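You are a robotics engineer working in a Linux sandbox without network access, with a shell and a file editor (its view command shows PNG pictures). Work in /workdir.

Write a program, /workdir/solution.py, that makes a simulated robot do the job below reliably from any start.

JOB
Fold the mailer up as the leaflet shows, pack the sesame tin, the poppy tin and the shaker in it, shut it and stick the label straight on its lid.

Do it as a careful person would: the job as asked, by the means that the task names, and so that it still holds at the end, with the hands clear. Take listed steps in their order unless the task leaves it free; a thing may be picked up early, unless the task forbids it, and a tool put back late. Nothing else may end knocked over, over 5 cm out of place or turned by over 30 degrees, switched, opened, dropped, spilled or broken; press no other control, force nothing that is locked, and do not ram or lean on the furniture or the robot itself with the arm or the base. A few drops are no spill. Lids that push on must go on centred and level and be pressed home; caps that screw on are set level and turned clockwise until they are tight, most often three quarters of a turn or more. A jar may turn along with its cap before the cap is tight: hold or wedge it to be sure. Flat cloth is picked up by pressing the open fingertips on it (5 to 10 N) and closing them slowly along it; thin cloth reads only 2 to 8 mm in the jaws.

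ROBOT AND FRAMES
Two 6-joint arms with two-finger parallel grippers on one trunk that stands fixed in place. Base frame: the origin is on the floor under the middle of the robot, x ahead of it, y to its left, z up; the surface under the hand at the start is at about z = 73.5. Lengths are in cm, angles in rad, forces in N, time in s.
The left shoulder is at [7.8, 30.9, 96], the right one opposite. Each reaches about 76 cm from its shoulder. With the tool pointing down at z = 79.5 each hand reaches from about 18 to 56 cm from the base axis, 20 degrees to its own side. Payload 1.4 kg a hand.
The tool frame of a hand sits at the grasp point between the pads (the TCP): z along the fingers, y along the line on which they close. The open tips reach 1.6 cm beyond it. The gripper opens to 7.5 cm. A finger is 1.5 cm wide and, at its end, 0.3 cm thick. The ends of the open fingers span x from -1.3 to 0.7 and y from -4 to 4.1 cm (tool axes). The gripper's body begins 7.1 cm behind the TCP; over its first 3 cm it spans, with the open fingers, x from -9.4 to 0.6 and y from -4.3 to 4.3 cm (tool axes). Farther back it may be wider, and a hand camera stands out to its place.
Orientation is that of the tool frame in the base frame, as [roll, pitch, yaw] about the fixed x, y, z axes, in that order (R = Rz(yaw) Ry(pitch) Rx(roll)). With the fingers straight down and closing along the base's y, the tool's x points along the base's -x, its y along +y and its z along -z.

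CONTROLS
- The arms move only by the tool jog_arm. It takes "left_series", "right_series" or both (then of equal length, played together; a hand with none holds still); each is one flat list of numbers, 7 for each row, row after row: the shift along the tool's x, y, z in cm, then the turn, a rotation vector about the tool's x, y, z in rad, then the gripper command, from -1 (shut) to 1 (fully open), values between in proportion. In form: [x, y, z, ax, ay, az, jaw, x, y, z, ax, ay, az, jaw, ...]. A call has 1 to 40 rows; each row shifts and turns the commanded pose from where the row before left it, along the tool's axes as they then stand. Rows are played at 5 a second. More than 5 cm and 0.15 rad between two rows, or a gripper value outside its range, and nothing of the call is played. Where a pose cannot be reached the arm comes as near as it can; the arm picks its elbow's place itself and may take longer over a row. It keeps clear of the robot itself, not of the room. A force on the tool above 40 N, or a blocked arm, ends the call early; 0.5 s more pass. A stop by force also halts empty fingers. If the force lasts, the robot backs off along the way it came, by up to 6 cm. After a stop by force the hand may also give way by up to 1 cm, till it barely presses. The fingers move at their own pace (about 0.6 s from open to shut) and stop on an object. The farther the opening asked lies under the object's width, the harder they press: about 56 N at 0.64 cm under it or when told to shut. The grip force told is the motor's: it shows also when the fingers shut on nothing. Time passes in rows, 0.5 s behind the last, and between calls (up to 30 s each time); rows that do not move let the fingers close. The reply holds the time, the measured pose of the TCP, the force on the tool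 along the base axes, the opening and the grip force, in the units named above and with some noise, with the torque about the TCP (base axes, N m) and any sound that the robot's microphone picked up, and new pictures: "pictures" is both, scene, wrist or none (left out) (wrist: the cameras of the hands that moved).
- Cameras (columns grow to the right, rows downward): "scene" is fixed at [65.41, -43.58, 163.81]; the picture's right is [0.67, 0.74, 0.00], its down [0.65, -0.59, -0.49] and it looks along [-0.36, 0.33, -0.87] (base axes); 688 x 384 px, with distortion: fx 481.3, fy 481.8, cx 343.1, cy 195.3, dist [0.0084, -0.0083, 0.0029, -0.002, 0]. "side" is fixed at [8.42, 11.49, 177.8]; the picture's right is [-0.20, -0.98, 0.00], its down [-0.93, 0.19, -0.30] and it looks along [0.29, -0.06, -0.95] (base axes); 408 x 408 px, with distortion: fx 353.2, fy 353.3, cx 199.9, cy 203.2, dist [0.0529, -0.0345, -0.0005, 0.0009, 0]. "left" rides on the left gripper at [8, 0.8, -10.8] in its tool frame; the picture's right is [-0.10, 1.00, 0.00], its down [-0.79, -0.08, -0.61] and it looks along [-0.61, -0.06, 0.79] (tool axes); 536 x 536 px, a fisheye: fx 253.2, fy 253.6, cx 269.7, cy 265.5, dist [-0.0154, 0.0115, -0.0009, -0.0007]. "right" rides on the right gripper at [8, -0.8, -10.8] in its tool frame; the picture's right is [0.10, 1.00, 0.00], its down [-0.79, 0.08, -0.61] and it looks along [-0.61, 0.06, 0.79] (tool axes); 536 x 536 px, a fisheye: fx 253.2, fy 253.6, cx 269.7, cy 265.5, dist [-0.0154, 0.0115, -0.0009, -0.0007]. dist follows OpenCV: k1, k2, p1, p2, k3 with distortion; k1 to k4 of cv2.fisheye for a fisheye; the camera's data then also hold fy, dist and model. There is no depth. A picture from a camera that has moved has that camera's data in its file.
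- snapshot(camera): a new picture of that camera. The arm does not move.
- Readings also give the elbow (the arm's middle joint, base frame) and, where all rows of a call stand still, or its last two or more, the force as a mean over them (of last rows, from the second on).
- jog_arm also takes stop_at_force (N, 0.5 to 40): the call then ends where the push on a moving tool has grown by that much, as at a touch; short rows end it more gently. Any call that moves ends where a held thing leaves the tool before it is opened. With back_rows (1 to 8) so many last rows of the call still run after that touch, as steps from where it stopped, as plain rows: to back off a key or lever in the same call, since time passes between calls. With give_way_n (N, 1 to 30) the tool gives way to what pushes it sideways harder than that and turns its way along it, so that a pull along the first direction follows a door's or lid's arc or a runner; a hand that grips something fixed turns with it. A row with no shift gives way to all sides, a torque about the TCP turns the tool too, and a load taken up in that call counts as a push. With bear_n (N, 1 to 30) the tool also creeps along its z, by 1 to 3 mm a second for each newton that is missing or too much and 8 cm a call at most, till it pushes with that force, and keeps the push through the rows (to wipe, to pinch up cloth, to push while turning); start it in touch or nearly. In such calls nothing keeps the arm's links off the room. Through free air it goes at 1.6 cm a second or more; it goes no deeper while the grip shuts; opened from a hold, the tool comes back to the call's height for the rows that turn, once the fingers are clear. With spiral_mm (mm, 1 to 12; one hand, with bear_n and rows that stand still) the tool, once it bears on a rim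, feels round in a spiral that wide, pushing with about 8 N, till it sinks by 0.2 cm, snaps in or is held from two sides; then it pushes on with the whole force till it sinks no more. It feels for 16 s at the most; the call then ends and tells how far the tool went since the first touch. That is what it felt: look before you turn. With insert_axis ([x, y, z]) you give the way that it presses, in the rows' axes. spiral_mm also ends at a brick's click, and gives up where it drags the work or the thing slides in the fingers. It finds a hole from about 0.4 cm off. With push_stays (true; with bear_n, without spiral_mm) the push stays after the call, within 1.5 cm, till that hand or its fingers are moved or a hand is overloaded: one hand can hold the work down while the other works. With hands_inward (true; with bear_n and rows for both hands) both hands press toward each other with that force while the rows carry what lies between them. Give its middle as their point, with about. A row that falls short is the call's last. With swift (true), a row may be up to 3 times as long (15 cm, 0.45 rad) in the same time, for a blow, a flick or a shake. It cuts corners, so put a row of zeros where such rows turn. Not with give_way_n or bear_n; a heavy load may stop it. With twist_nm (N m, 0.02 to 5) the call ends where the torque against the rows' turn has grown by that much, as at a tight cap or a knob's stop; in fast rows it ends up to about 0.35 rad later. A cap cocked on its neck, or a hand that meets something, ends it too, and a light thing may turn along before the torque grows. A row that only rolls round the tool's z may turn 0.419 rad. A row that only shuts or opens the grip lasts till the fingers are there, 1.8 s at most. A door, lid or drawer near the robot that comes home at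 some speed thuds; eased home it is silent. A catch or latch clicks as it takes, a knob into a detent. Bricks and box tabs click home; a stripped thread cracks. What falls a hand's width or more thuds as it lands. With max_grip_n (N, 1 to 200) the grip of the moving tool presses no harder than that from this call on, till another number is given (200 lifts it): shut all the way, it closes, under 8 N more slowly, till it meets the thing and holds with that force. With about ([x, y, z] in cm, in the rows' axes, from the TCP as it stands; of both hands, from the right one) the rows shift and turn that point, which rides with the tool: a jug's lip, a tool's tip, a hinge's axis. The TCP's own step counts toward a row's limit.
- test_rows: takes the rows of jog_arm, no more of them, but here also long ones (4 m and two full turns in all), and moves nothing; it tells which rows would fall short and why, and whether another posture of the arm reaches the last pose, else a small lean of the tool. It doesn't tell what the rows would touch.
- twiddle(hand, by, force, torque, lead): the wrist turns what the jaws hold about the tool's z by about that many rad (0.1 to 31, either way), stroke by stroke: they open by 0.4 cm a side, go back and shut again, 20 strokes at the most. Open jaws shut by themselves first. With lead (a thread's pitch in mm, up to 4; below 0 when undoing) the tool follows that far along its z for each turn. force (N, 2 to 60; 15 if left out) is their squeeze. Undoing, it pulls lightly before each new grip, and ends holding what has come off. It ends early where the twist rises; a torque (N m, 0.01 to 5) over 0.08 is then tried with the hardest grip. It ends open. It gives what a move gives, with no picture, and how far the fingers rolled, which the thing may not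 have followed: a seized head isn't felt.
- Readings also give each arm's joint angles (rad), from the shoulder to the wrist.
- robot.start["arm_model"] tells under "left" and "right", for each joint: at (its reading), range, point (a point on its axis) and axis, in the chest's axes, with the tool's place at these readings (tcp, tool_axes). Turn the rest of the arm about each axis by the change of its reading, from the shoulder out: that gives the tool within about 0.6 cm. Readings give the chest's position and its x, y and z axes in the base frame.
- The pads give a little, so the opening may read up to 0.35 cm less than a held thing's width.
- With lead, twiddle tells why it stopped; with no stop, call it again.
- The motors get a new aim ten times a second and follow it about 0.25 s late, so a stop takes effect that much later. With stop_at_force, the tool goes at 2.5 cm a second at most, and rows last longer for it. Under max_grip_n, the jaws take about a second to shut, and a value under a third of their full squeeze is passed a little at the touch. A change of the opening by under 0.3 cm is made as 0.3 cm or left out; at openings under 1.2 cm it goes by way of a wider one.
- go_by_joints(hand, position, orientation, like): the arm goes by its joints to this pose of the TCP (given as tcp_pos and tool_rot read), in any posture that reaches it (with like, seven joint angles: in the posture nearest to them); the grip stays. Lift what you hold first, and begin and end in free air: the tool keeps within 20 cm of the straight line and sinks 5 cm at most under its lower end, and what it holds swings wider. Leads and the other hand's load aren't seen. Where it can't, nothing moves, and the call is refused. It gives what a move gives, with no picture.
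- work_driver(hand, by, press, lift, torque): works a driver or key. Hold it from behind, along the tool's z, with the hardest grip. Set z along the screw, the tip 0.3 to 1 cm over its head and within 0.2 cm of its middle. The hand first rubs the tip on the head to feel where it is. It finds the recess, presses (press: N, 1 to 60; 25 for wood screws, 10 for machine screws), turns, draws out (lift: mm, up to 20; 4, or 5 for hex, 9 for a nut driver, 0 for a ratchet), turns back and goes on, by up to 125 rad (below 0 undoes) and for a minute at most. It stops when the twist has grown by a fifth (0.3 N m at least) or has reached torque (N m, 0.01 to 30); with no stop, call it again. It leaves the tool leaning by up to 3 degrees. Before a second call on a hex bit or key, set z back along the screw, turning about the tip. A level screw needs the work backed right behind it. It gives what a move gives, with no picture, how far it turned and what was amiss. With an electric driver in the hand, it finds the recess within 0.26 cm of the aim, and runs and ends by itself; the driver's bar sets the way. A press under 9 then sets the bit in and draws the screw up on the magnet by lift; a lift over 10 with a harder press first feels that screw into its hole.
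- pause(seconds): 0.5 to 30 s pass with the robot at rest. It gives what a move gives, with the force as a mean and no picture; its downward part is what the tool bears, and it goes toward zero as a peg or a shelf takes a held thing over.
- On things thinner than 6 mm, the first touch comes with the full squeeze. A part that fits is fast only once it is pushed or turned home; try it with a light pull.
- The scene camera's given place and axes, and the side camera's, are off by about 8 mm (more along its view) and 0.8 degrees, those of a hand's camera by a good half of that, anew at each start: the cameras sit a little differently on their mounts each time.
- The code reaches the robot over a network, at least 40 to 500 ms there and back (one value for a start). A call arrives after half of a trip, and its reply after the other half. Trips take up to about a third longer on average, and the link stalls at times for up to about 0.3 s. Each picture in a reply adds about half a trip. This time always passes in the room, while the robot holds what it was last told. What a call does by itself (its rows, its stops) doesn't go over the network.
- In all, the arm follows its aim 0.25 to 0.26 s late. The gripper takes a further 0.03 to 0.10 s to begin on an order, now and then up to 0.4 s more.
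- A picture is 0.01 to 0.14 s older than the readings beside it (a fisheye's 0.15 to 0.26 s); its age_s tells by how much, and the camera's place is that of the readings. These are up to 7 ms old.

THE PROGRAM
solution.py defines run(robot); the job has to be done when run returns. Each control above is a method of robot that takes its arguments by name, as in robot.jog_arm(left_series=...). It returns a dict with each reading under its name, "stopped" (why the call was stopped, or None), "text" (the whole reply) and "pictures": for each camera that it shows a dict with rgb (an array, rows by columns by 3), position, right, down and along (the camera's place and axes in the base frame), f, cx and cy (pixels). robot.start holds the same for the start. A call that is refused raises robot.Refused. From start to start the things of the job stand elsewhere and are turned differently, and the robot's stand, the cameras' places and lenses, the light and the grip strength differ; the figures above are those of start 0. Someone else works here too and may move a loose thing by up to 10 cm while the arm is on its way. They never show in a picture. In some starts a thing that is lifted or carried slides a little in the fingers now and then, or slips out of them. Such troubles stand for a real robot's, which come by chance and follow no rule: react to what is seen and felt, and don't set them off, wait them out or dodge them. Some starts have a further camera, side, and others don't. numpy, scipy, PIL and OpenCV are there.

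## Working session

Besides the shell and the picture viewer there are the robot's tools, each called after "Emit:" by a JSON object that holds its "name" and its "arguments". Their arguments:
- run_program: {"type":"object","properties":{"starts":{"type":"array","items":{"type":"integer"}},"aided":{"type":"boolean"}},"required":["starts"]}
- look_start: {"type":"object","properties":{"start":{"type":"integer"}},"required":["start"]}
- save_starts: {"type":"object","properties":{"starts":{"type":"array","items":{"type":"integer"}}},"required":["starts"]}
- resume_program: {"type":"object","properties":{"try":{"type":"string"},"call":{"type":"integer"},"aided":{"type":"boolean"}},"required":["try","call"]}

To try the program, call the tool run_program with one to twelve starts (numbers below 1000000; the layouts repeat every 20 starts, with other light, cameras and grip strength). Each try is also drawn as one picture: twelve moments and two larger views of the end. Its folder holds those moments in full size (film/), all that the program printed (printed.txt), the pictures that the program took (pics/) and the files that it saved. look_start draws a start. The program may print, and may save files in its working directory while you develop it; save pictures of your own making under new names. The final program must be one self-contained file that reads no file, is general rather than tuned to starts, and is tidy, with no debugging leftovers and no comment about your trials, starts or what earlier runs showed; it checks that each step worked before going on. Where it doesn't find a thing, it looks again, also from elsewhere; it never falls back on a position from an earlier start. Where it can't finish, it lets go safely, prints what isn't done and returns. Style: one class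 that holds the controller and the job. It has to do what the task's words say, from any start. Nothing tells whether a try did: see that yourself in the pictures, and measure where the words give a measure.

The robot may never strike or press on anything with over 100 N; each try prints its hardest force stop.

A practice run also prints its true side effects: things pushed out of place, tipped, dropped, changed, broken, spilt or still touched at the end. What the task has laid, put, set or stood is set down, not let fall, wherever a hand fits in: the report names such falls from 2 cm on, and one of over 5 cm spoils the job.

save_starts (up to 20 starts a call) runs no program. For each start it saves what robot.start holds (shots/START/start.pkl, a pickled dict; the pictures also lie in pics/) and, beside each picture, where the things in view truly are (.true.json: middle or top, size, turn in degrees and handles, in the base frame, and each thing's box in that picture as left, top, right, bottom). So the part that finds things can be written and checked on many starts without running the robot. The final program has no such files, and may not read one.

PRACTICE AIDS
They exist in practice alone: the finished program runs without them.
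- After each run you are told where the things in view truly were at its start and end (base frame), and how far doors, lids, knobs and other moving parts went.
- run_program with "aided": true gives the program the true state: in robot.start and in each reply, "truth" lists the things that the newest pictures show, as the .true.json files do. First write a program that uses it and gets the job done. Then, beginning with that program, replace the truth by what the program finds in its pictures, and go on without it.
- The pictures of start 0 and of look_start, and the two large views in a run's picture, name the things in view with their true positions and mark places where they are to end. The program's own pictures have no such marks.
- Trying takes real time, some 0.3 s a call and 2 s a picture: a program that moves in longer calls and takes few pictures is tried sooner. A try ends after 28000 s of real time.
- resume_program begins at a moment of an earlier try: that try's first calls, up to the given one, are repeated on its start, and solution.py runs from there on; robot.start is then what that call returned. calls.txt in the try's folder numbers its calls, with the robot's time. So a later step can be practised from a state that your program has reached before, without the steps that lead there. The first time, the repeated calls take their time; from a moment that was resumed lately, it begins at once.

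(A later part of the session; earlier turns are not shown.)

```bash
cd /workdir/dev; cat src/c_finders.py; sed -n '/def take_label/,$p' src/e_job.py
```

```text
# ---------------------------------------------------------------- the other things

# Diameter, height, place across the box (v), and the height and colour of the band that marks it.
GOODS = {
    "sesame tin": (5.4, 2.4, -5.7, 2.15, lambda view: (view.magenta < -.2) & (view.warmth > .65)),
    "poppy tin": (5.4, 2.4, .4, 2.15, lambda view: (view.warmth < -.22) & (view.light > .25)),
    "shaker": (4.4, 3.4, 6., 1.6, lambda view: (view.magenta < -.45) & (view.warmth < .2)),
}
GRIP_HEIGHT, CARRY_HEIGHT = 2.45, 10.3
PITCHES = (0, 10, 20, 30, 38, 45, 51)       # the flatter a hand, the farther it reaches
LABEL = np.array([4.5, 3.])                 # half length and half width
LABEL_V = -2.3                              # where the leaflet shows it on the lid
FEEDER = np.array([[-2.1, -6, -1], [9.7, 6, 7.5]])      # corners, from below the label's middle
LEAFLET_HALF, LEAFLET_LEAN = 21, 30
WORK_AREA, MAP_STEP = (10, 88, -58, 66), .5


def plane(area, height, step):
    """A grid of points over (x from, x to, y from, y to), at a height above the table."""
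    x, y = np.arange(area[0], area[1], step), np.arange(area[2], area[3], step)
    return np.stack(np.broadcast_arrays(x[:, None], y[None], TABLE + height), -1)


def around(place, reach):
    return place[0] - reach, place[0] + reach, place[1] - reach, place[1] + reach


def roundness(view, grid, diameter, step):
    """For each point of a level grid, how well (0 to 1) a circle around it shows."""
    along_x, along_y = np.gradient(np.log(pick(view.rgb, project(view, grid)) + 10), step, axis=(0, 1))
    edges = np.sum((along_x + 1j * along_y) ** 2, 2)
    edges /= abs(edges) + .1
    span = np.arange(-int(3.2 / step), int(3.2 / step) + 1) * step
    offset = span[:, None] + 1j * span[None]
    ring = np.exp(-((abs(offset) - diameter / 2 + .15) / .25) ** 2 + 2j * np.angle(offset))
    ring /= abs(ring).sum()
    return sum(cv2.filter2D(part(edges), -1, part(ring)) for part in (np.real, np.imag))


def find_container(view, name, area, step=.2):
    """A standing tin or shaker, by its coloured band and its rims, as (how well it shows, x, y)."""
    diameter, height, _, band, marked = GOODS[name]
    top = plane(area, height, step)
    score = roundness(view, top, diameter, step) + .7 * roundness(view, top - height * Z, diameter, step)
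    likely = np.unravel_index(np.argsort(-score, axis=None)[:5000], score.shape)
    spots = top[likely]
    facing = bearing((view.pose[:3, 3] - spots).T)[:, None] + np.arange(-60, 61, 20)
    side = spots[:, None] + diameter / 2 * rz(facing) @ X + (band - height) * Z
    side = np.hstack([side - .3 * Z, side + .3 * Z])
    score = score[likely] * (pick(marked(view), project(view, side)).mean(1) > .4)
    return score.max(), *spots[score.argmax(), :2]


def find_label(view, area, height, step=.1):
    """The label lying level at a height, as (misfit in cm, x, y, heading), or None."""
    grid = plane(area, height, step)
    white = (view.light > 1) & (view.warmth > .14) & (abs(view.magenta) < .15)
    mask = (pick(white, project(view, grid)) > .5).astype("u1")
    mask = cv2.morphologyEx(mask, cv2.MORPH_CLOSE, disc(4))
    found = []
    for contour in cv2.findContours(mask, cv2.RETR_EXTERNAL, cv2.CHAIN_APPROX_NONE)[0]:
        if 38 < cv2.contourArea(contour) * step ** 2 < 75:
            rim = grid[contour[:, 0, 1], contour[:, 0, 0], :2]

            def misfit(guess):
                local = (rim - guess[:2]) @ rz(guess[2])[:2, :2]
                return (abs(local) - LABEL).max(1) - .3 * np.tanh(guess[3])

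            for heading in (-60, 0, 60):
                fit = least_squares(misfit, [*rim.mean(0), heading, 0], loss="cauchy", f_scale=.15)
                found.append((np.percentile(abs(fit.fun), 75), *fit.x[:2], (fit.x[2] + 90) % 180 - 90))
    return min(found) if found and min(found)[0] < .2 else None


def map_table(views):
    """A map of the work area that tells where bare table (or flat card) was seen."""
    grid = plane(WORK_AREA, 0, MAP_STEP)
    return sum(pick((abs(view.warmth - 1.4 * view.magenta) < .14) & (view.light > .5),
                    project(view, grid)) for view in views) > 1.5


def is_bare(table, points):
    """The map's values at a 2-D array of points."""
    return pick(table, (points[..., 1::-1] - WORK_AREA[2::-2]) / MAP_STEP)


def find_leaflet(table):
    """The frame at the middle of the leaflet's foot: where bare table ends over its width."""
    foot = np.linspace(-LEAFLET_HALF, LEAFLET_HALF, 43)[:, None] * Y
    beside = np.array([[u, v * (LEAFLET_HALF + 1), 0] for u in range(1, 8) for v in (-1, 1)])
    frames = np.array([on_table(x, y, yaw) for x in np.arange(50, 80, .7)
                       for y in range(-30, 31, 2) for yaw in range(-14, 15, 2)])

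    def share(points):
        return is_bare(table, apply(frames[:, None], points)).mean(1)

    return frames[np.argmax(share(foot - .7 * X) - share(foot + .7 * X) + .5 * share(beside))]


def calibrate(shots, shape):
    """Fit both arms' errors and the blank's place to wrist pictures of the flat blank.

    A shot holds the hand, its joints, the camera's nominal mount, the view, and outline points
    of the blank with the pixels where they show. Gives errors, place and each shot's misfit.
    """
    def unpack(values):
        return ({hand: ERROR_MEAN + ERROR_SPREAD * part
                 for hand, part in zip(HANDS, np.split(values[3:], 2))}, on_table(*values[:3]))

    def misfits(values):
        errors, blank = unpack(values)
        for hand in HANDS:
            own = [shot for shot in shots if shot.hand == hand]
            tools = true_tool(hand, np.array([shot.joints for shot in own]), errors[hand])
            for shot, tool in zip(own, tools @ camera_mount(own[0].mount, errors[hand])):
                shot.view.pose = tool
        return np.array([(project(shot.view, apply(blank, shot.points)) - shot.pixels).ravel()
                         for shot in shots])

    values = np.r_[[shape[key] for key in PLACE], np.zeros(2 * len(ERROR_MEAN))]
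    weights = np.ones((len(shots), 1))
    for _ in range(3):
        values = least_squares(lambda trial: np.r_[(.5 * weights * misfits(trial)).ravel(), trial[3:]],
                               values, method="lm", xtol=1e-4).x
        misfit = misfits(values).std(1)
        weights = 1 / (1 + (misfit[:, None] / (3 * np.median(misfit))) ** 2)
    return unpack(values)[0], values[:3], misfit


def box_distance(points, corners):
    """Signed distance of points from a box that is given by two corners."""
    beyond = np.maximum(corners[0] - points, points - corners[1])
    return np.linalg.norm(np.maximum(beyond, 0), axis=-1) + np.minimum(beyond.max(-1), 0)


TRUNK = (np.array([[-20, -60, 79], [16.2, 60, 86.5]]), np.array([[-20, -8, 0], [13.1, 8, 200]]))


def arm_balls(hand, joints, widths):
    """Centres and radii of balls that cover a gripper and its wrist in a series of postures."""
    at, turns, tool = links(hand, joints)
    balls = [(at[4] + 4 * turns[3][..., 2], 4), (at[3], 4), (apply(tool, [8.3, .8 * hand, -12.4]), 2.4)]
    for side in (-1, 1):
        jaw = tool[..., :3, 1] * side * widths[..., None] / 2
        for x, y, z, radius in ((0, .15, 1.3, .4), (-1.2, .4, -.8, 1.2), (-4, .8, -2.6, 1),
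                                (-8, .8, -3.8, .8), (0, 1, -4.5, 1)):
            balls.append((apply(tool, [x, side * y, z]) + jaw, radius))
        balls += [(apply(tool, [x, side * 2.8, -8.5]), 1.8) for x in (-1, -8)]
    centres, radii = zip(*balls)
    return np.stack(centres, -2), np.array(radii)


    def take_label(self, grip):
        """Scoop up the end of the label that overhangs the feeder, pinch it and peel it off."""
        before, lower = self.label, -np.sign(grip[2, 1])
        self.frame = on_table(*before) @ pose(FEEDER[1, 2] * Z)
        self.to(RIGHT, [-7, 0, 6], grip, 4, contact=finger(4, lower))
        self.search(RIGHT, [-7, 0, 6], self.find_feeder, "the label isn't on its feeder")
        self.require(np.linalg.norm((self.label - before) * [1, 1, .15]) < 3, "the feeder has moved")
        self.frame = on_table(*self.label) @ pose(FEEDER[1, 2] * Z)
        self.to(RIGHT, [-6.5, 0, -1.2])
        self.to(RIGHT, [-4, 0, -1.2], speed=.6)
        self.to(RIGHT, [-3, 0, .5], speed=.4)
        self.to(RIGHT, [-3, 0, .6], width=2, contact=finger(2, lower))
        self.to(RIGHT, [-3, 0, .8], width=0, contact=TIP)
        self.wait(4)
        self.to(RIGHT, [-2.6, 0, 3], speed=.5)
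        self.to(RIGHT, [-.5, 0, 6], speed=.5)
        self.to(RIGHT, [-.5, 0, 9], speed=.7)
        self.photograph()
        if self.rehearsal is None:
            self.require(not self.find_feeder([self.views[RIGHT]]), "the label stayed on its feeder")

    def lay_label(self, grip):
        """Lay the label down from its far end, hold it there, let go and press it on all over."""
        def hold_at(slope, up=0, **options):
            self.to(RIGHT, [5.1, LABEL_V, 5.85 + up] - 7.8 * ry(slope) @ X, grip, 0, contact=TIP, **options)

        def dab(u, v):
            self.to(LEFT, [u, LABEL_V + v, 7.3], aim(-100, 45), 0, contact=TIP)
            self.to(LEFT, [u, LABEL_V + v, 6], speed=.7)
            self.to(LEFT, force=-7 * Z)
            self.wait(2)

        def lift(u, v):
            self.to(LEFT)
            self.to(LEFT, [u, LABEL_V + v, 7.3])

        self.set_place(self.place())
        hold_at(51, 3)
        self.to(LEFT, [9, 7, 18], aim(-115, 45), 0, contact=TIP, together=True)
        self.confirm(follow=True)
        self.to(LEFT, [4, 12, 11], aim(-100, 45))
        hold_at(51, .6, speed=.6)
        hold_at(51, -.2, speed=.2)
        self.wait(2)
        for slope in (40, 30, 20, 12):
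            hold_at(slope, speed=.4)
        dab(3.6, 0)
        lift(3.6, 0)
        dab(1.8, .7)
        self.to(RIGHT, [5.1, LABEL_V, 5.85] - 7.8 * ry(12) @ X, width=1.5,
                contact=finger(1.5, -np.sign(grip[2, 1])))
        self.wait(4)
        self.to(RIGHT, [-7, LABEL_V, 7.2], speed=.4)
        self.to(RIGHT, [-10, -14, 13], aim(0, 20))
        lift(1.8, .7)
        for u in (0, -1.9, -3.7, 1.9, 3.7):
            for v in (-1.8, 1.8):
                dab(u, v)
                lift(u, v)
        self.to(LEFT, [2, 8, 13])

    def label_is_on(self):
        """Whether the label is seen lying flat on the lid."""
        found = [find_label(self.views[hand], around(self.place(), 14), WALL) for hand in HANDS]
        found = [label for label in found if label]
        if found:
            skew = (min(found)[3] - self.shape["yaw"] + 90) % 180 - 90
            self.require(abs(skew) < 10, f"the label has stuck {abs(skew):.0f} degrees askew")
        return bool(found)

    def stick_label(self):
        """Choose the grip that has most room both at the feeder and over the lid, and use it."""
        options = []
        for heading in (90, -90):
            for pitch in (0, -10, -20):
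                lay = ry(-45) @ aim(heading, pitch)
                cost = self.best_place(self.rehearse(self.lay_label, lay), (44, 6, 30))[0]
                for take in (lay, ry(15) @ lay, ry(20) @ lay):
                    options.append((cost + self.crowding(self.rehearse(self.take_label, take)), take, lay))
        _, take, lay = min(options, key=lambda option: option[0])
        self.make_room((44, 6, 30), self.lay_label, lay)
        self.take_label(take)
        self.lay_label(lay)

    # ------------------------------------------------------------ the job

    def steps(self):
        """The job as a list of (what is to be done, the call that does it)."""
        def fold(what, *details):
            return what, partial(self.fold, what, *details)

        def repeat(what, action, check=None):
            return what, partial(self.repeat, what, action, check=check)

        def pair(panel, usual, least):
            return {(panel, side): (usual, least) for side in HANDS}

        lift = {side: (f"lift the {NAME[side]} side flap", self.lift_side_flap, (40, 8, 0),
                       {("outer", side): (20, 12)}, side) for side in HANDS}
        return [
            repeat("find the things", self.survey),
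            ("clear the table", self.clear_table),
            *[fold(f"fold the {NAME[side]} back ear", self.fold_back_ear, (33, 3, 0),
                   {("back ear", side): (90, 70)}, side) for side in HANDS],
            fold("raise the walls", self.raise_walls, (33, 3, 0),
                 {"back": (44, 25), "front": (54, 30), "tilt": (0, ANY), "lid": (0, ANY)}),
            fold("crease the front wall", self.crease_front, (34, 3, -12),
                 {"front": (88, FELT), **pair("front ear", -20, ANY)}),
            fold("fold the front ears", self.fold_front_ears, (40, 8, 0), pair("front ear", 98, FELT)),
            *[fold(*lift[side]) for side in HANDS],
            *[fold(f"roll the {NAME[side]} side wall", self.roll_side_wall, (42, 8, 0),
                   {("outer", side): (90, FELT), ("top", side): (84, FELT), ("inner", side): (96, FELT),
                    "back": (89, FELT), "front": (89, FELT)}, side, lift[side]) for side in HANDS],
            ("pack the tins and the shaker", self.pack_all),
            fold("crease the wings", self.crease_wings, (41, 6, 0), pair("wing", 44, FELT)),
            fold("crease the lid", self.crease_lid, (41, 6, 0),
                 {"lid": (33, 17), "flap": (62, 20), **pair("wing", 102, FELT)}),
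            fold("shut the lid", self.shut, (41, 6, 0), {"lid": (90, 82), "flap": (88, 70)}),
            repeat("stick the label on", self.stick_label, self.label_is_on),
        ]

    def run(self):
        steps = self.steps()
        try:
            while steps:
                steps[0][1]()
                steps.pop(0)
        except RuntimeError as trouble:
            self.let_go()
            print(f"Stopped: {trouble}. Not done: {', '.join(what for what, _ in steps)}.")


def run(robot):
    MailerJob(robot).run()
```

```bash
cd /workdir/dev; cat src/d_control.py
```

```text
def finger(width, side=1):
    """The tip of one finger in the tool's frame, with the jaws open by `width`."""
    return np.array([0, side * width / 2, TIP[2]])


def hinge(point, rotation):
    """The motion that turns about a point."""
    return pose(point - rotation @ point, rotation)


class MailerJob:
    """Controller and job. Steps are written for the left side; `self.side` mirrors them."""

    def __init__(self, robot):
        self.robot = robot
        self.reply = robot.start
        self.errors = dict.fromkeys(HANDS, ERROR_MEAN)
        self.command = {hand: self.reading(hand) for hand in HANDS}
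        self.lag, self.trims = dict.fromkeys(HANDS, np.zeros(6)), 0
        self.goal, self.moves = {}, []
        self.rest_goals()
        self.side, self.frame = 1, on_table(0, 0)
        self.rehearsal = None
        self.attempt = 0
        self.shape, self.loose, self.felt = dict(FLAT), {}, set()
        self.clicks = 0
        self.scene_pose = None
        self.views = {}
        self.goods, self.packed, self.trail = {}, {}, []
        self.label, self.leaflet, self.table = None, None, None

    # ------------------------------------------------------------ readings

    def reading(self, hand):
        rotation = Rotation.from_euler("xyz", self.reply[NAME[hand] + "_tool_rot"])
        return pose(self.reply[NAME[hand] + "_tcp_pos"], rotation.as_matrix())

    def true_pose(self, hand):
        """Where a tool truly is: its reading, with the arm's errors and its give under load."""
        joints = solve_arm(hand, self.reading(hand))[0]
        strain = solve_arm(hand, self.command[hand])[0] - joints
        give = FLEX * (strain - np.clip(strain, -STICTION, STICTION))
        return true_tool(hand, joints - give, self.errors[hand])

    def opening(self, hand):
        return self.reply[NAME[hand * self.side] + "_width"]

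    def miss(self, hand):
        """How far a hand's contact point has stayed from its goal, along u, v and z."""
        goal = self.goal[hand * self.side]
        offset = apply(self.true_pose(hand * self.side), goal.contact) - apply(goal.tool, goal.contact)
        return offset @ self.frame[:3, :3] * [1, self.side, 1]

    def angle(self, panel):
        return self.shape[panel, self.side]

    def holds(self, condition):
        """In a rehearsal, all goes as hoped."""
        return condition or self.rehearsal is not None

    def require(self, condition, trouble):
        if not self.holds(condition):
            raise RuntimeError(trouble)

    def feel(self, creases, condition, trouble):
        """Note that creases were felt to fold; if they weren't, the action has failed."""
        self.require(condition, trouble)
        if self.rehearsal is None:
            self.felt.update(creases)

    # ------------------------------------------------------------ moving

    def rest_goals(self):
        """Drop all queued moves and take the hands' present poses as their goals."""
        for hand in HANDS:
            width = self.reply[NAME[hand] + "_width"]
            if self.reply[NAME[hand] + "_grasp_force"] > 3:
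                width = max(0, width - 1.5)
            self.goal[hand] = SimpleNamespace(tool=self.true_pose(hand), width=width,
                                              force=np.zeros(3), contact=TIP, speed=3)
        self.reached, self.moves = dict(self.goal), []

    def to(self, hand, point=None, rotation=None, width=None, force=(0, 0, 0), contact=None,
           speed=3, together=False):
        """Queue a move that brings the tool's `contact` point to `point`, pushing with `force`.

        What is left out stays as it was, but for the force. The speed is in cm per row.
        """
        hand *= self.side
        last, mirror = self.goal[hand], np.diag([1., self.side, 1])
        axes = self.frame[:3, :3] @ mirror
        contact = last.contact if contact is None else mirror @ contact
        rotation = last.tool[:3, :3] if rotation is None else axes @ rotation @ mirror
        point = apply(last.tool, contact) if point is None else axes @ point + self.frame[:3, 3]
        self.goal[hand] = SimpleNamespace(
            tool=pose(point - rotation @ contact, rotation), force=axes @ force, contact=contact,
            width=last.width if width is None else width, speed=speed)
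        if not together:
            self.moves.append({})
        self.moves[-1][hand] = self.goal[hand]

    def both(self, *arguments, **options):
        """Queue a move of the left hand and its mirror image for the right one."""
        for together in (False, True):
            self.to(LEFT, *arguments, together=together, **options)
            self.side = -self.side

    def wait(self, rows):
        self.moves += [{} for _ in range(rows)]

    def jaws(self, hand, width):
        self.wait(1)
        self.to(hand, width=width)
        self.wait(3)

    def take_rows(self, stride=1):
        """Cut the queued moves into rows, each with a goal for every hand that takes part."""
        hands = {hand for move in self.moves for hand in move} or HANDS
        now, rows = {hand: self.reached[hand] for hand in hands}, []
        for move in self.moves:
            count = 1
            for hand, end in move.items():
                start = now[hand]
                path = apply(end.tool, end.contact) - apply(start.tool, end.contact)
                turn = rotvec(start.tool[:3, :3].T @ end.tool[:3, :3])
                count = max(count, np.linalg.norm(path) / end.speed, np.linalg.norm(turn) / .12,
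                            np.linalg.norm(end.force - start.force) / min(7, 8 * end.speed),
                            abs(end.width - start.width) / 2.5)
            for share in np.linspace(0, 1, int(np.ceil(count / stride - 1e-6)) + 1)[1:]:
                rows.append({**now, **{hand: SimpleNamespace(
                    tool=blend(now[hand].tool, end.tool, share, end.contact), contact=end.contact,
                    width=now[hand].width * (1 - share) + end.width * share, speed=3,
                    force=now[hand].force * (1 - share) + end.force * share)
                    for hand, end in move.items()}})
            now.update(move)
        self.moves = []
        return rows

    def joint_commands(self, hand, goals, shift=np.eye(4)):
        """True joint angles for goals, and what the soft, offset joints must be told for them."""
        tools = pose(-arm_shift(hand, self.errors[hand])) @ shift @ np.array([goal.tool for goal in goals])
        joints, room = solve_arm(hand, tools)
        points = apply(tools, [goal.contact for goal in goals])
        load = torques(hand, *links(hand, joints)[:2], points,
                       np.array([goal.force for goal in goals]) @ shift[:3, :3].T)
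        offset = load / STIFFNESS * (1 + FLEX) - joint_error(hand, joints, self.errors[hand])
        return joints, joints + offset, room

    def encode(self, hand, goals):
        """The rows of jog_arm for a hand's goals."""
        joints, commands, _ = self.joint_commands(hand, [self.reached[hand]] + goals)
        series = []
        for goal, step, command in zip(goals, np.diff(joints, axis=0), commands[1:]):
            self.lag[hand] = np.clip(self.lag[hand] + 1.5 * step, -STICTION, STICTION)
            command = np.clip(command + .7 * self.lag[hand], JOINT_RANGE[0] + .02, JOINT_RANGE[1] - .02)
            target = forward(hand, command)
            change = np.linalg.solve(self.command[hand], target)
            series.append([*change[:3, 3], *rotvec(change[:3, :3]), min(1, goal.width / 3.75 - 1)])
            self.command[hand], self.reached[hand] = target, goal
        return np.round(series, 5)

    def send(self, series, **options):
        swift = any(np.linalg.norm(rows[:, :3], axis=1).max() > 4.99
                    or np.linalg.norm(rows[:, 3:6], axis=1).max() > .149 for rows in series.values())
        self.reply = self.robot.jog_arm(
            **{NAME[hand] + "_series": rows.ravel().tolist() for hand, rows in series.items()},
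            **options, **({"swift": True} if swift else {}))
        self.clicks += self.reply["text"].count("click")

    def play(self, pictures="none", **options):
        """Carry out the queued moves."""
        if self.rehearsal is not None:
            self.rehearsal.rows += self.take_rows(stride=4)
            self.note_card()
            self.reached = dict(self.goal)
            return
        rows = self.take_rows()
        while rows:
            batch, before = rows[:40], dict(self.command)
            try:
                self.send({hand: self.encode(hand, [row[hand] for row in batch]) for hand in batch[0]},
                          pictures=pictures if len(rows) <= 40 else "none", **options)
            except self.robot.Refused as refusal:
                self.command = before
                self.rest_goals()
                raise RuntimeError(f"a move was refused: {refusal}") from None
            text, done = self.reply["text"], len(batch)
            if self.trail:
                self.trail += [row[LEFT] for row in batch if LEFT in row]
            if "left the tool" in text:
                # Card that yields in the jaws is reported like this; the move goes on.
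                done = max(1, min(len(rows), int(re.search(r"in row (\d+)", text)[1])) - 1)
                self.command, self.trims = {hand: self.reading(hand) for hand in HANDS}, 1
                rows = [{**self.goal, **row} for row in rows]
            elif self.reply["stopped"] or "out of reach" in text:
                trouble = self.reply["stopped"] or "a pose was out of reach"
                self.regain_command()
                raise RuntimeError(trouble)
            rows = rows[done:]

    def regain_command(self):
        """Learn the commanded poses anew: a stop sets them to the measured ones."""
        for hand in HANDS * 3:
            if not self.reply["stopped"]:
                jaw = min(1, self.reached[hand].width / 3.75 - 1)
                rows = np.array([[0, 0, step, 0, 0, 0, jaw] for step in (-.5, -.5, -.5, .5, .5, .5)])
                self.send({hand: rows}, stop_at_force=.5)
        self.command, self.trims = {hand: self.reading(hand) for hand in HANDS}, 1
        self.rest_goals()

    def trim_command(self):
        """With both hands in free air, refine the commanded poses, which the robot doesn't tell."""
        self.trims += 1
        if self.trims <= 12:
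            for hand in HANDS:
                settled = forward(hand, solve_arm(hand, self.reading(hand))[0] + .7 * self.lag[hand])
                gap = np.linalg.norm(settled[:3, 3] - self.command[hand][:3, 3])
                self.command[hand] = blend(self.command[hand], settled, .8 if gap > .7 else 1 / (self.trims + 1))

    def let_go(self):
        """Take what is carried back the way it came, open the jaws and draw the hands away."""
        self.rest_goals()
        if self.trail:
            passed = cKDTree([goal.tool[:3, 3] for goal in self.trail]).query(self.goal[LEFT].tool[:3, 3])[1]
            self.moves = [{LEFT: goal} for goal in self.trail[passed::-1]]
            self.goal[LEFT], self.trail = self.trail[0], []
            with suppress(RuntimeError):
                self.play()
        side, frame = self.side, self.frame
        self.side, self.frame = 1, np.eye(4)
        for hand in HANDS:
            self.to(hand, width=min(7.5, self.opening(hand) + 2), contact=TIP, together=hand == RIGHT)
        self.wait(3)
        for hand in HANDS:
            tool = self.goal[hand].tool
            x, y, z = apply(tool, -np.clip(TABLE + 17 - tool[2, 3], 2, 10) * Z)
            self.to(hand, [max(x, 27), y, z])
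            self.to(hand, [max(x, 27), y + hand * np.clip(18 - hand * (y - self.shape["y"]), 0, 14), z])
        self.side, self.frame = side, frame
        with suppress(RuntimeError):
            self.play(max_grip_n=200)

    # ------------------------------------------------------------ looking

    def photograph(self):
        """Finish the queued moves and take pictures with both hands and the scene camera."""
        self.moves.append(dict(self.goal))
        self.wait(2)
        self.play(pictures="both")
        if self.rehearsal is not None:
            return
        self.views = {}
        for name, picture in self.reply["pictures"].items():
            if name in NAME.values():
                hand = LEFT if name == "left" else RIGHT
                view = self.views[hand] = make_view(picture)
                view.mount = np.linalg.solve(self.reading(hand), view.pose)
                view.pose = self.true_pose(hand) @ camera_mount(view.mount, self.errors[hand])
            elif name == "scene":
                view = self.views[name] = make_view(picture)
                view.pose = view.pose if self.scene_pose is None else self.scene_pose

    def place(self):
        return np.array([self.shape[key] for key in PLACE])

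    def set_place(self, place):
        self.shape = {**self.shape, **dict(zip(PLACE, place))}
        self.frame = on_table(*place)

    def stand_back(self, height=14):
        """Queue the move to where both hands see the whole mailer."""
        x, y, _ = self.place()
        self.frame = on_table(np.clip(x - 3, 33, 42), np.clip(y, -6, 16))
        self.both([0, 20, height], aim(0, np.interp(x, [30, 42], [-3, 20])), 7, contact=TIP)
        self.set_place(self.place())

    def keep_away(self, hand, v=24, **options):
        """Queue the move that takes an idle hand out of the mailer's way."""
        self.to(hand, [-2, v * hand, 15], aim(-self.shape["yaw"] * self.side, 5), 7, contact=TIP, **options)

    def search_blank(self, views):
        """The flat blank's shape, with no idea of its place beforehand."""
        spread = dict(x=4, y=4, yaw=12)
        fits = []
        for y in (-12, 0, 12):
            for yaw in (-35, 0, 35):
                guess = search_shape(views, {**FLAT, "x": 32, "y": y, "yaw": yaw}, spread)
                fits.append((coverage(views, guess), guess))
        return max(fits, key=lambda fit: fit[0])[1]

    def fit_loosely(self, view, shape):
        """Fit the flat blank in all six degrees of freedom, for a camera that isn't calibrated."""
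        guess = search_shape([view], shape, dict(x=1.5, y=1.5, yaw=5))
        fit = refine_shape([view], guess, dict(x=3, y=3, yaw=8, z=1, roll=2, tilt=2), shape)
        return fit.shape if fit.points > 60 and fit.share > .75 else None

    def survey(self):
        """Look at the table from many poses; calibrate the arms on the blank; find all things."""
        self.set_place((32, 0, 0))
        self.stand_back(17)
        self.photograph()
        shape = self.search_blank([self.views[hand] for hand in HANDS])
        self.frame = on_table(np.clip(shape["x"], 32, 34.5), np.clip(shape["y"], -3, 3))
        shots, views = [], []
        for point, heading, pitch, lean in (
                ((0, 13, 12), 0, -22, 0), ((3, 13, 13), 0, 5, -35), ((9, 15, 14), 0, 32, 0),
                ((9, 14, 13), 80, -30, 0), ((14, 25, 14), 0, 12, 0), ((3, 24, 15), -20, 0, 15),
                ((6, 13, 13), -90, 0, 0), ((3, 13, 12), -90, 32, 0), ((1, 20, 15), 0, 0, 0)):
            self.both(point, aim(heading, pitch, lean), 7)
            self.photograph()
            self.trim_command()
            for hand in HANDS:
                view = self.views[hand]
                views.append(view)
                seen = self.fit_loosely(view, shape)
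                joints = solve_arm(hand, self.reading(hand))[0]
                view.hand, view.joints = hand, joints
                if seen:
                    index = match_outline(view, seen, 3)[0]
                    index = index[np.linspace(0, len(index) - 1, 16).astype(int)]
                    shots.append(SimpleNamespace(
                        hand=hand, joints=joints, mount=view.mount,
                        view=view, points=RIM[index] + CARD * Z,
                        pixels=project(view, rim_points(seen, view.pose[:3, 3])[index])))
        self.require(all(sum(shot.hand == hand for shot in shots) >= 5 for hand in HANDS),
                     "the blank wasn't seen well enough")
        errors, place, misfit = calibrate(shots, shape)
        self.require(np.percentile(misfit, 80) < 2.5, "the pictures of the blank disagree")
        self.errors = errors
        self.set_place(place)
        self.rest_goals()
        for view in views:
            error = errors[view.hand]
            view.pose = true_tool(view.hand, view.joints, error) @ camera_mount(view.mount, error)
        scene = self.views["scene"]
        seen = self.fit_loosely(scene, self.shape)
        if seen:
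            self.scene_pose = panel_frames(self.shape)[0] @ np.linalg.solve(panel_frames(seen)[0], scene.pose)
        self.table = map_table(views)
        self.leaflet = find_leaflet(self.table)
        self.find_goods([view for view in views if view.hand == LEFT], GOODS)
        self.find_feeder([view for view in views if view.hand == RIGHT])
        self.require(len(self.goods) == len(GOODS) and self.label is not None, "not all things were found")

    def find_goods(self, views, names):
        """Update the places of containers on the table; give the names of those that were seen."""
        seen = []
        for name in names:
            score, x, y = max(find_container(view, name, (16, 82, -30, 64)) for view in views)
            if score > .45:
                self.goods[name] = np.array([x, y])
                seen.append(name)
        return seen

    def find_feeder(self, views):
        """Update the place of the label on its feeder; tell whether it was seen."""
        found = [find_label(view, (16, 76, -58, 10), FEEDER[1, 2]) for view in views]
        found = [label for label in found if label]
        if found:
            self.label = np.array(min(found)[1:])
        return bool(found)

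    def search(self, hand, point, finder, trouble):
        """Look for a thing with a hand at a point and, if need be, from places around it."""
        for offset in ((0, 0, 0), (-2, 6, 7), (-2, -6, 7)):
            self.to(hand, np.add(point, offset))
            self.photograph()
            self.to(hand, point)
            if self.rehearsal is not None or finder([self.views[hand]]):
                return
        raise RuntimeError(trouble)

    def measure(self, spread, guesses=({},)):
        """Fit the mailer's place and the creases named in `spread` to the newest pictures."""
        views = [view for name, view in self.views.items() if name in HANDS or self.scene_pose is not None]
        spread = {"x": 2.5, "y": 2.5, "yaw": 8, **spread}
        fits = []
        for guess in guesses:
            expected = {**self.shape, **guess}
            for start in (expected, search_shape(views, expected, spread)):
                fit = refine_shape(views, start, spread, expected)
                fits.append((coverage(views, fit.shape) - 30 * len(fits), fit))
        return max(fits, key=lambda fit: fit[0])[1]

    def gauge(self, angle, *guesses):
        """Measure an angle while the hands stay where they are; the first guess is hoped for."""
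        self.shape = {**self.shape, **guesses[0]}
        self.photograph()
        if self.rehearsal is None:
            self.shape = self.measure({angle: 10}, guesses).shape
            self.set_place(self.place())
        return self.shape[angle]

    def confirm(self, follow=False, creases=()):
        """Check that the mailer lies as it did; with `follow`, take up its small shifts."""
        self.photograph()
        if self.rehearsal is None:
            fit = self.measure(dict.fromkeys(creases, 8))
            self.require(fit.points > 50 and fit.share > .45, "the mailer doesn't lie as it should")
            place = np.array([fit.shape[key] for key in PLACE])
            moved = np.linalg.norm((place - self.place()) * [1, 1, .15])
            if follow or moved > 1.5:
                self.shape = fit.shape
                self.set_place(place)
            self.require(moved < (3 if follow else 1.5), "the mailer has moved")

    def look(self, changed=None, likely=True):
        """Stand back and measure the mailer. `changed` holds crease angles that are hoped for."""
        changed = changed or {}
        spread = {**self.loose, **dict.fromkeys(changed, 15), **dict.fromkeys(self.felt, .3)}
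        self.loose = dict.fromkeys(spread, 4)
        halfway = {key: (self.shape[key] + angle) / 2 for key, angle in changed.items()}
        guesses = [changed, halfway, {}][::1 if likely else -1] if changed else [{}]
        for height in (14, 18, 16):
            self.stand_back(height)
            if not self.guarded("stand back", self.photograph):
                continue
            self.trim_command()
            fit = self.measure(spread, guesses)
            if fit.points > 80 and fit.share > .7:
                self.shape = fit.shape
                self.set_place(self.place())
                self.find_goods([self.views[LEFT]], list(self.goods))
                return
            x, y, yaw = self.place()
            guesses = [{**guess, "x": x + dx, "y": y + dy, "yaw": yaw + turn} for guess in guesses[:3]
                       for dx, dy, turn in ((0, 0, 0), (0, 0, 30), (0, 0, -30), (7, 0, 0), (-7, 0, 0))]
        raise RuntimeError("the mailer wasn't recognised")

    # ------------------------------------------------------------ planning

    def rehearse(self, action, *arguments):
        """Go through an action in thought; give the hands' goals and the card's outlines."""
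        saved = dict(self.goal), dict(self.reached), self.moves, dict(self.shape), self.frame, self.side
        script = self.rehearsal = SimpleNamespace(rows=[], card=[], frame=self.frame)
        self.moves = []
        self.stand_back()
        self.reached, self.moves, self.frame = dict(self.goal), [], script.frame
        action(*arguments)
        self.play()
        self.goal, self.reached, self.moves, self.shape, self.frame, self.side = saved
        self.rehearsal = None
        return script

    def note_card(self, motion=np.eye(4)):
        """In a rehearsal, record where the card is by now."""
        if self.rehearsal is not None:
            self.rehearsal.card.append(apply(motion, rim_points(self.shape)[::3]))

    def margins(self, script, shift=np.eye(4)):
        """What a rehearsed action, shifted, has to spare (cm) toward each limit; and its sweep."""
        balls = [(apply(shift, np.concatenate(script.card)), 0.)]
        spare = []
        for hand in HANDS:
            goals = [row[hand] for row in script.rows if hand in row]
            if goals:
                joints, commands, room = self.joint_commands(hand, goals, shift)
                widths = np.array([goal.width for goal in goals])
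                centres, radii = arm_balls(hand, joints, widths)
                balls.append((centres + arm_shift(hand, self.errors[hand]), radii))
                centres, radii = arm_balls(hand, commands, widths)
                room = np.minimum(room, solve_arm(hand, forward(hand, commands))[1])
                spare += [15 * room.min(), min((box_distance(centres, box) - radii).min() for box in TRUNK)]
        to_feeder = np.linalg.inv(on_table(*self.label))
        to_board = np.linalg.inv(self.leaflet @ pose(rotation=ry(LEAFLET_LEAN)))
        board = np.array([[0, -LEAFLET_HALF, -20], [30, LEAFLET_HALF, 30]])
        for centres, radii in balls:
            spare += [(box_distance(apply(to_feeder, centres), FEEDER) - radii).min() - .5,
                      (box_distance(apply(to_board, centres), board) - radii).min() + .5]
        return np.array(spare), balls

    def crowding(self, script, shift=np.eye(4)):
        """Zero if a rehearsed action has 2 cm to spare everywhere, else the more the tighter it is."""
        return np.sum(np.maximum(2 - self.margins(script, shift)[0], 0) ** 2)

    def best_place(self, script, usual):
        """The place near the usual one where the mailer leaves most room for an action."""
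        def cost(place):
            shift = on_table(*place) @ np.linalg.inv(script.frame)
            edge = apply(on_table(*place), [[[-DEPTH - 1, v, 0] for v in (-WIDTH, WIDTH)]])
            return (self.crowding(script, shift) + .004 * np.sum(((place - usual) * [1, .7, .4]) ** 2)
                    + 2 * (1 - is_bare(self.table, edge).max()))

        best = np.array(usual, float)
        lowest = cost(best)
        steps = [sign * np.array(step) for sign in (1, -1)
                 for step in ((1, 0, 0), (0, 1, 0), (0, 0, 3), (0, 1, 3), (0, 1, -3), (1, 1, 0), (1, -1, 0))]
        for stride in (4, 2, 1, .5):
            while True:
                value, index = min((cost(best + stride * step), index) for index, step in enumerate(steps))
                if value > lowest - .01:
                    break
                best, lowest = best + stride * steps[index], value
        return lowest, self.place() if cost(self.place()) < lowest + 1 else best
```

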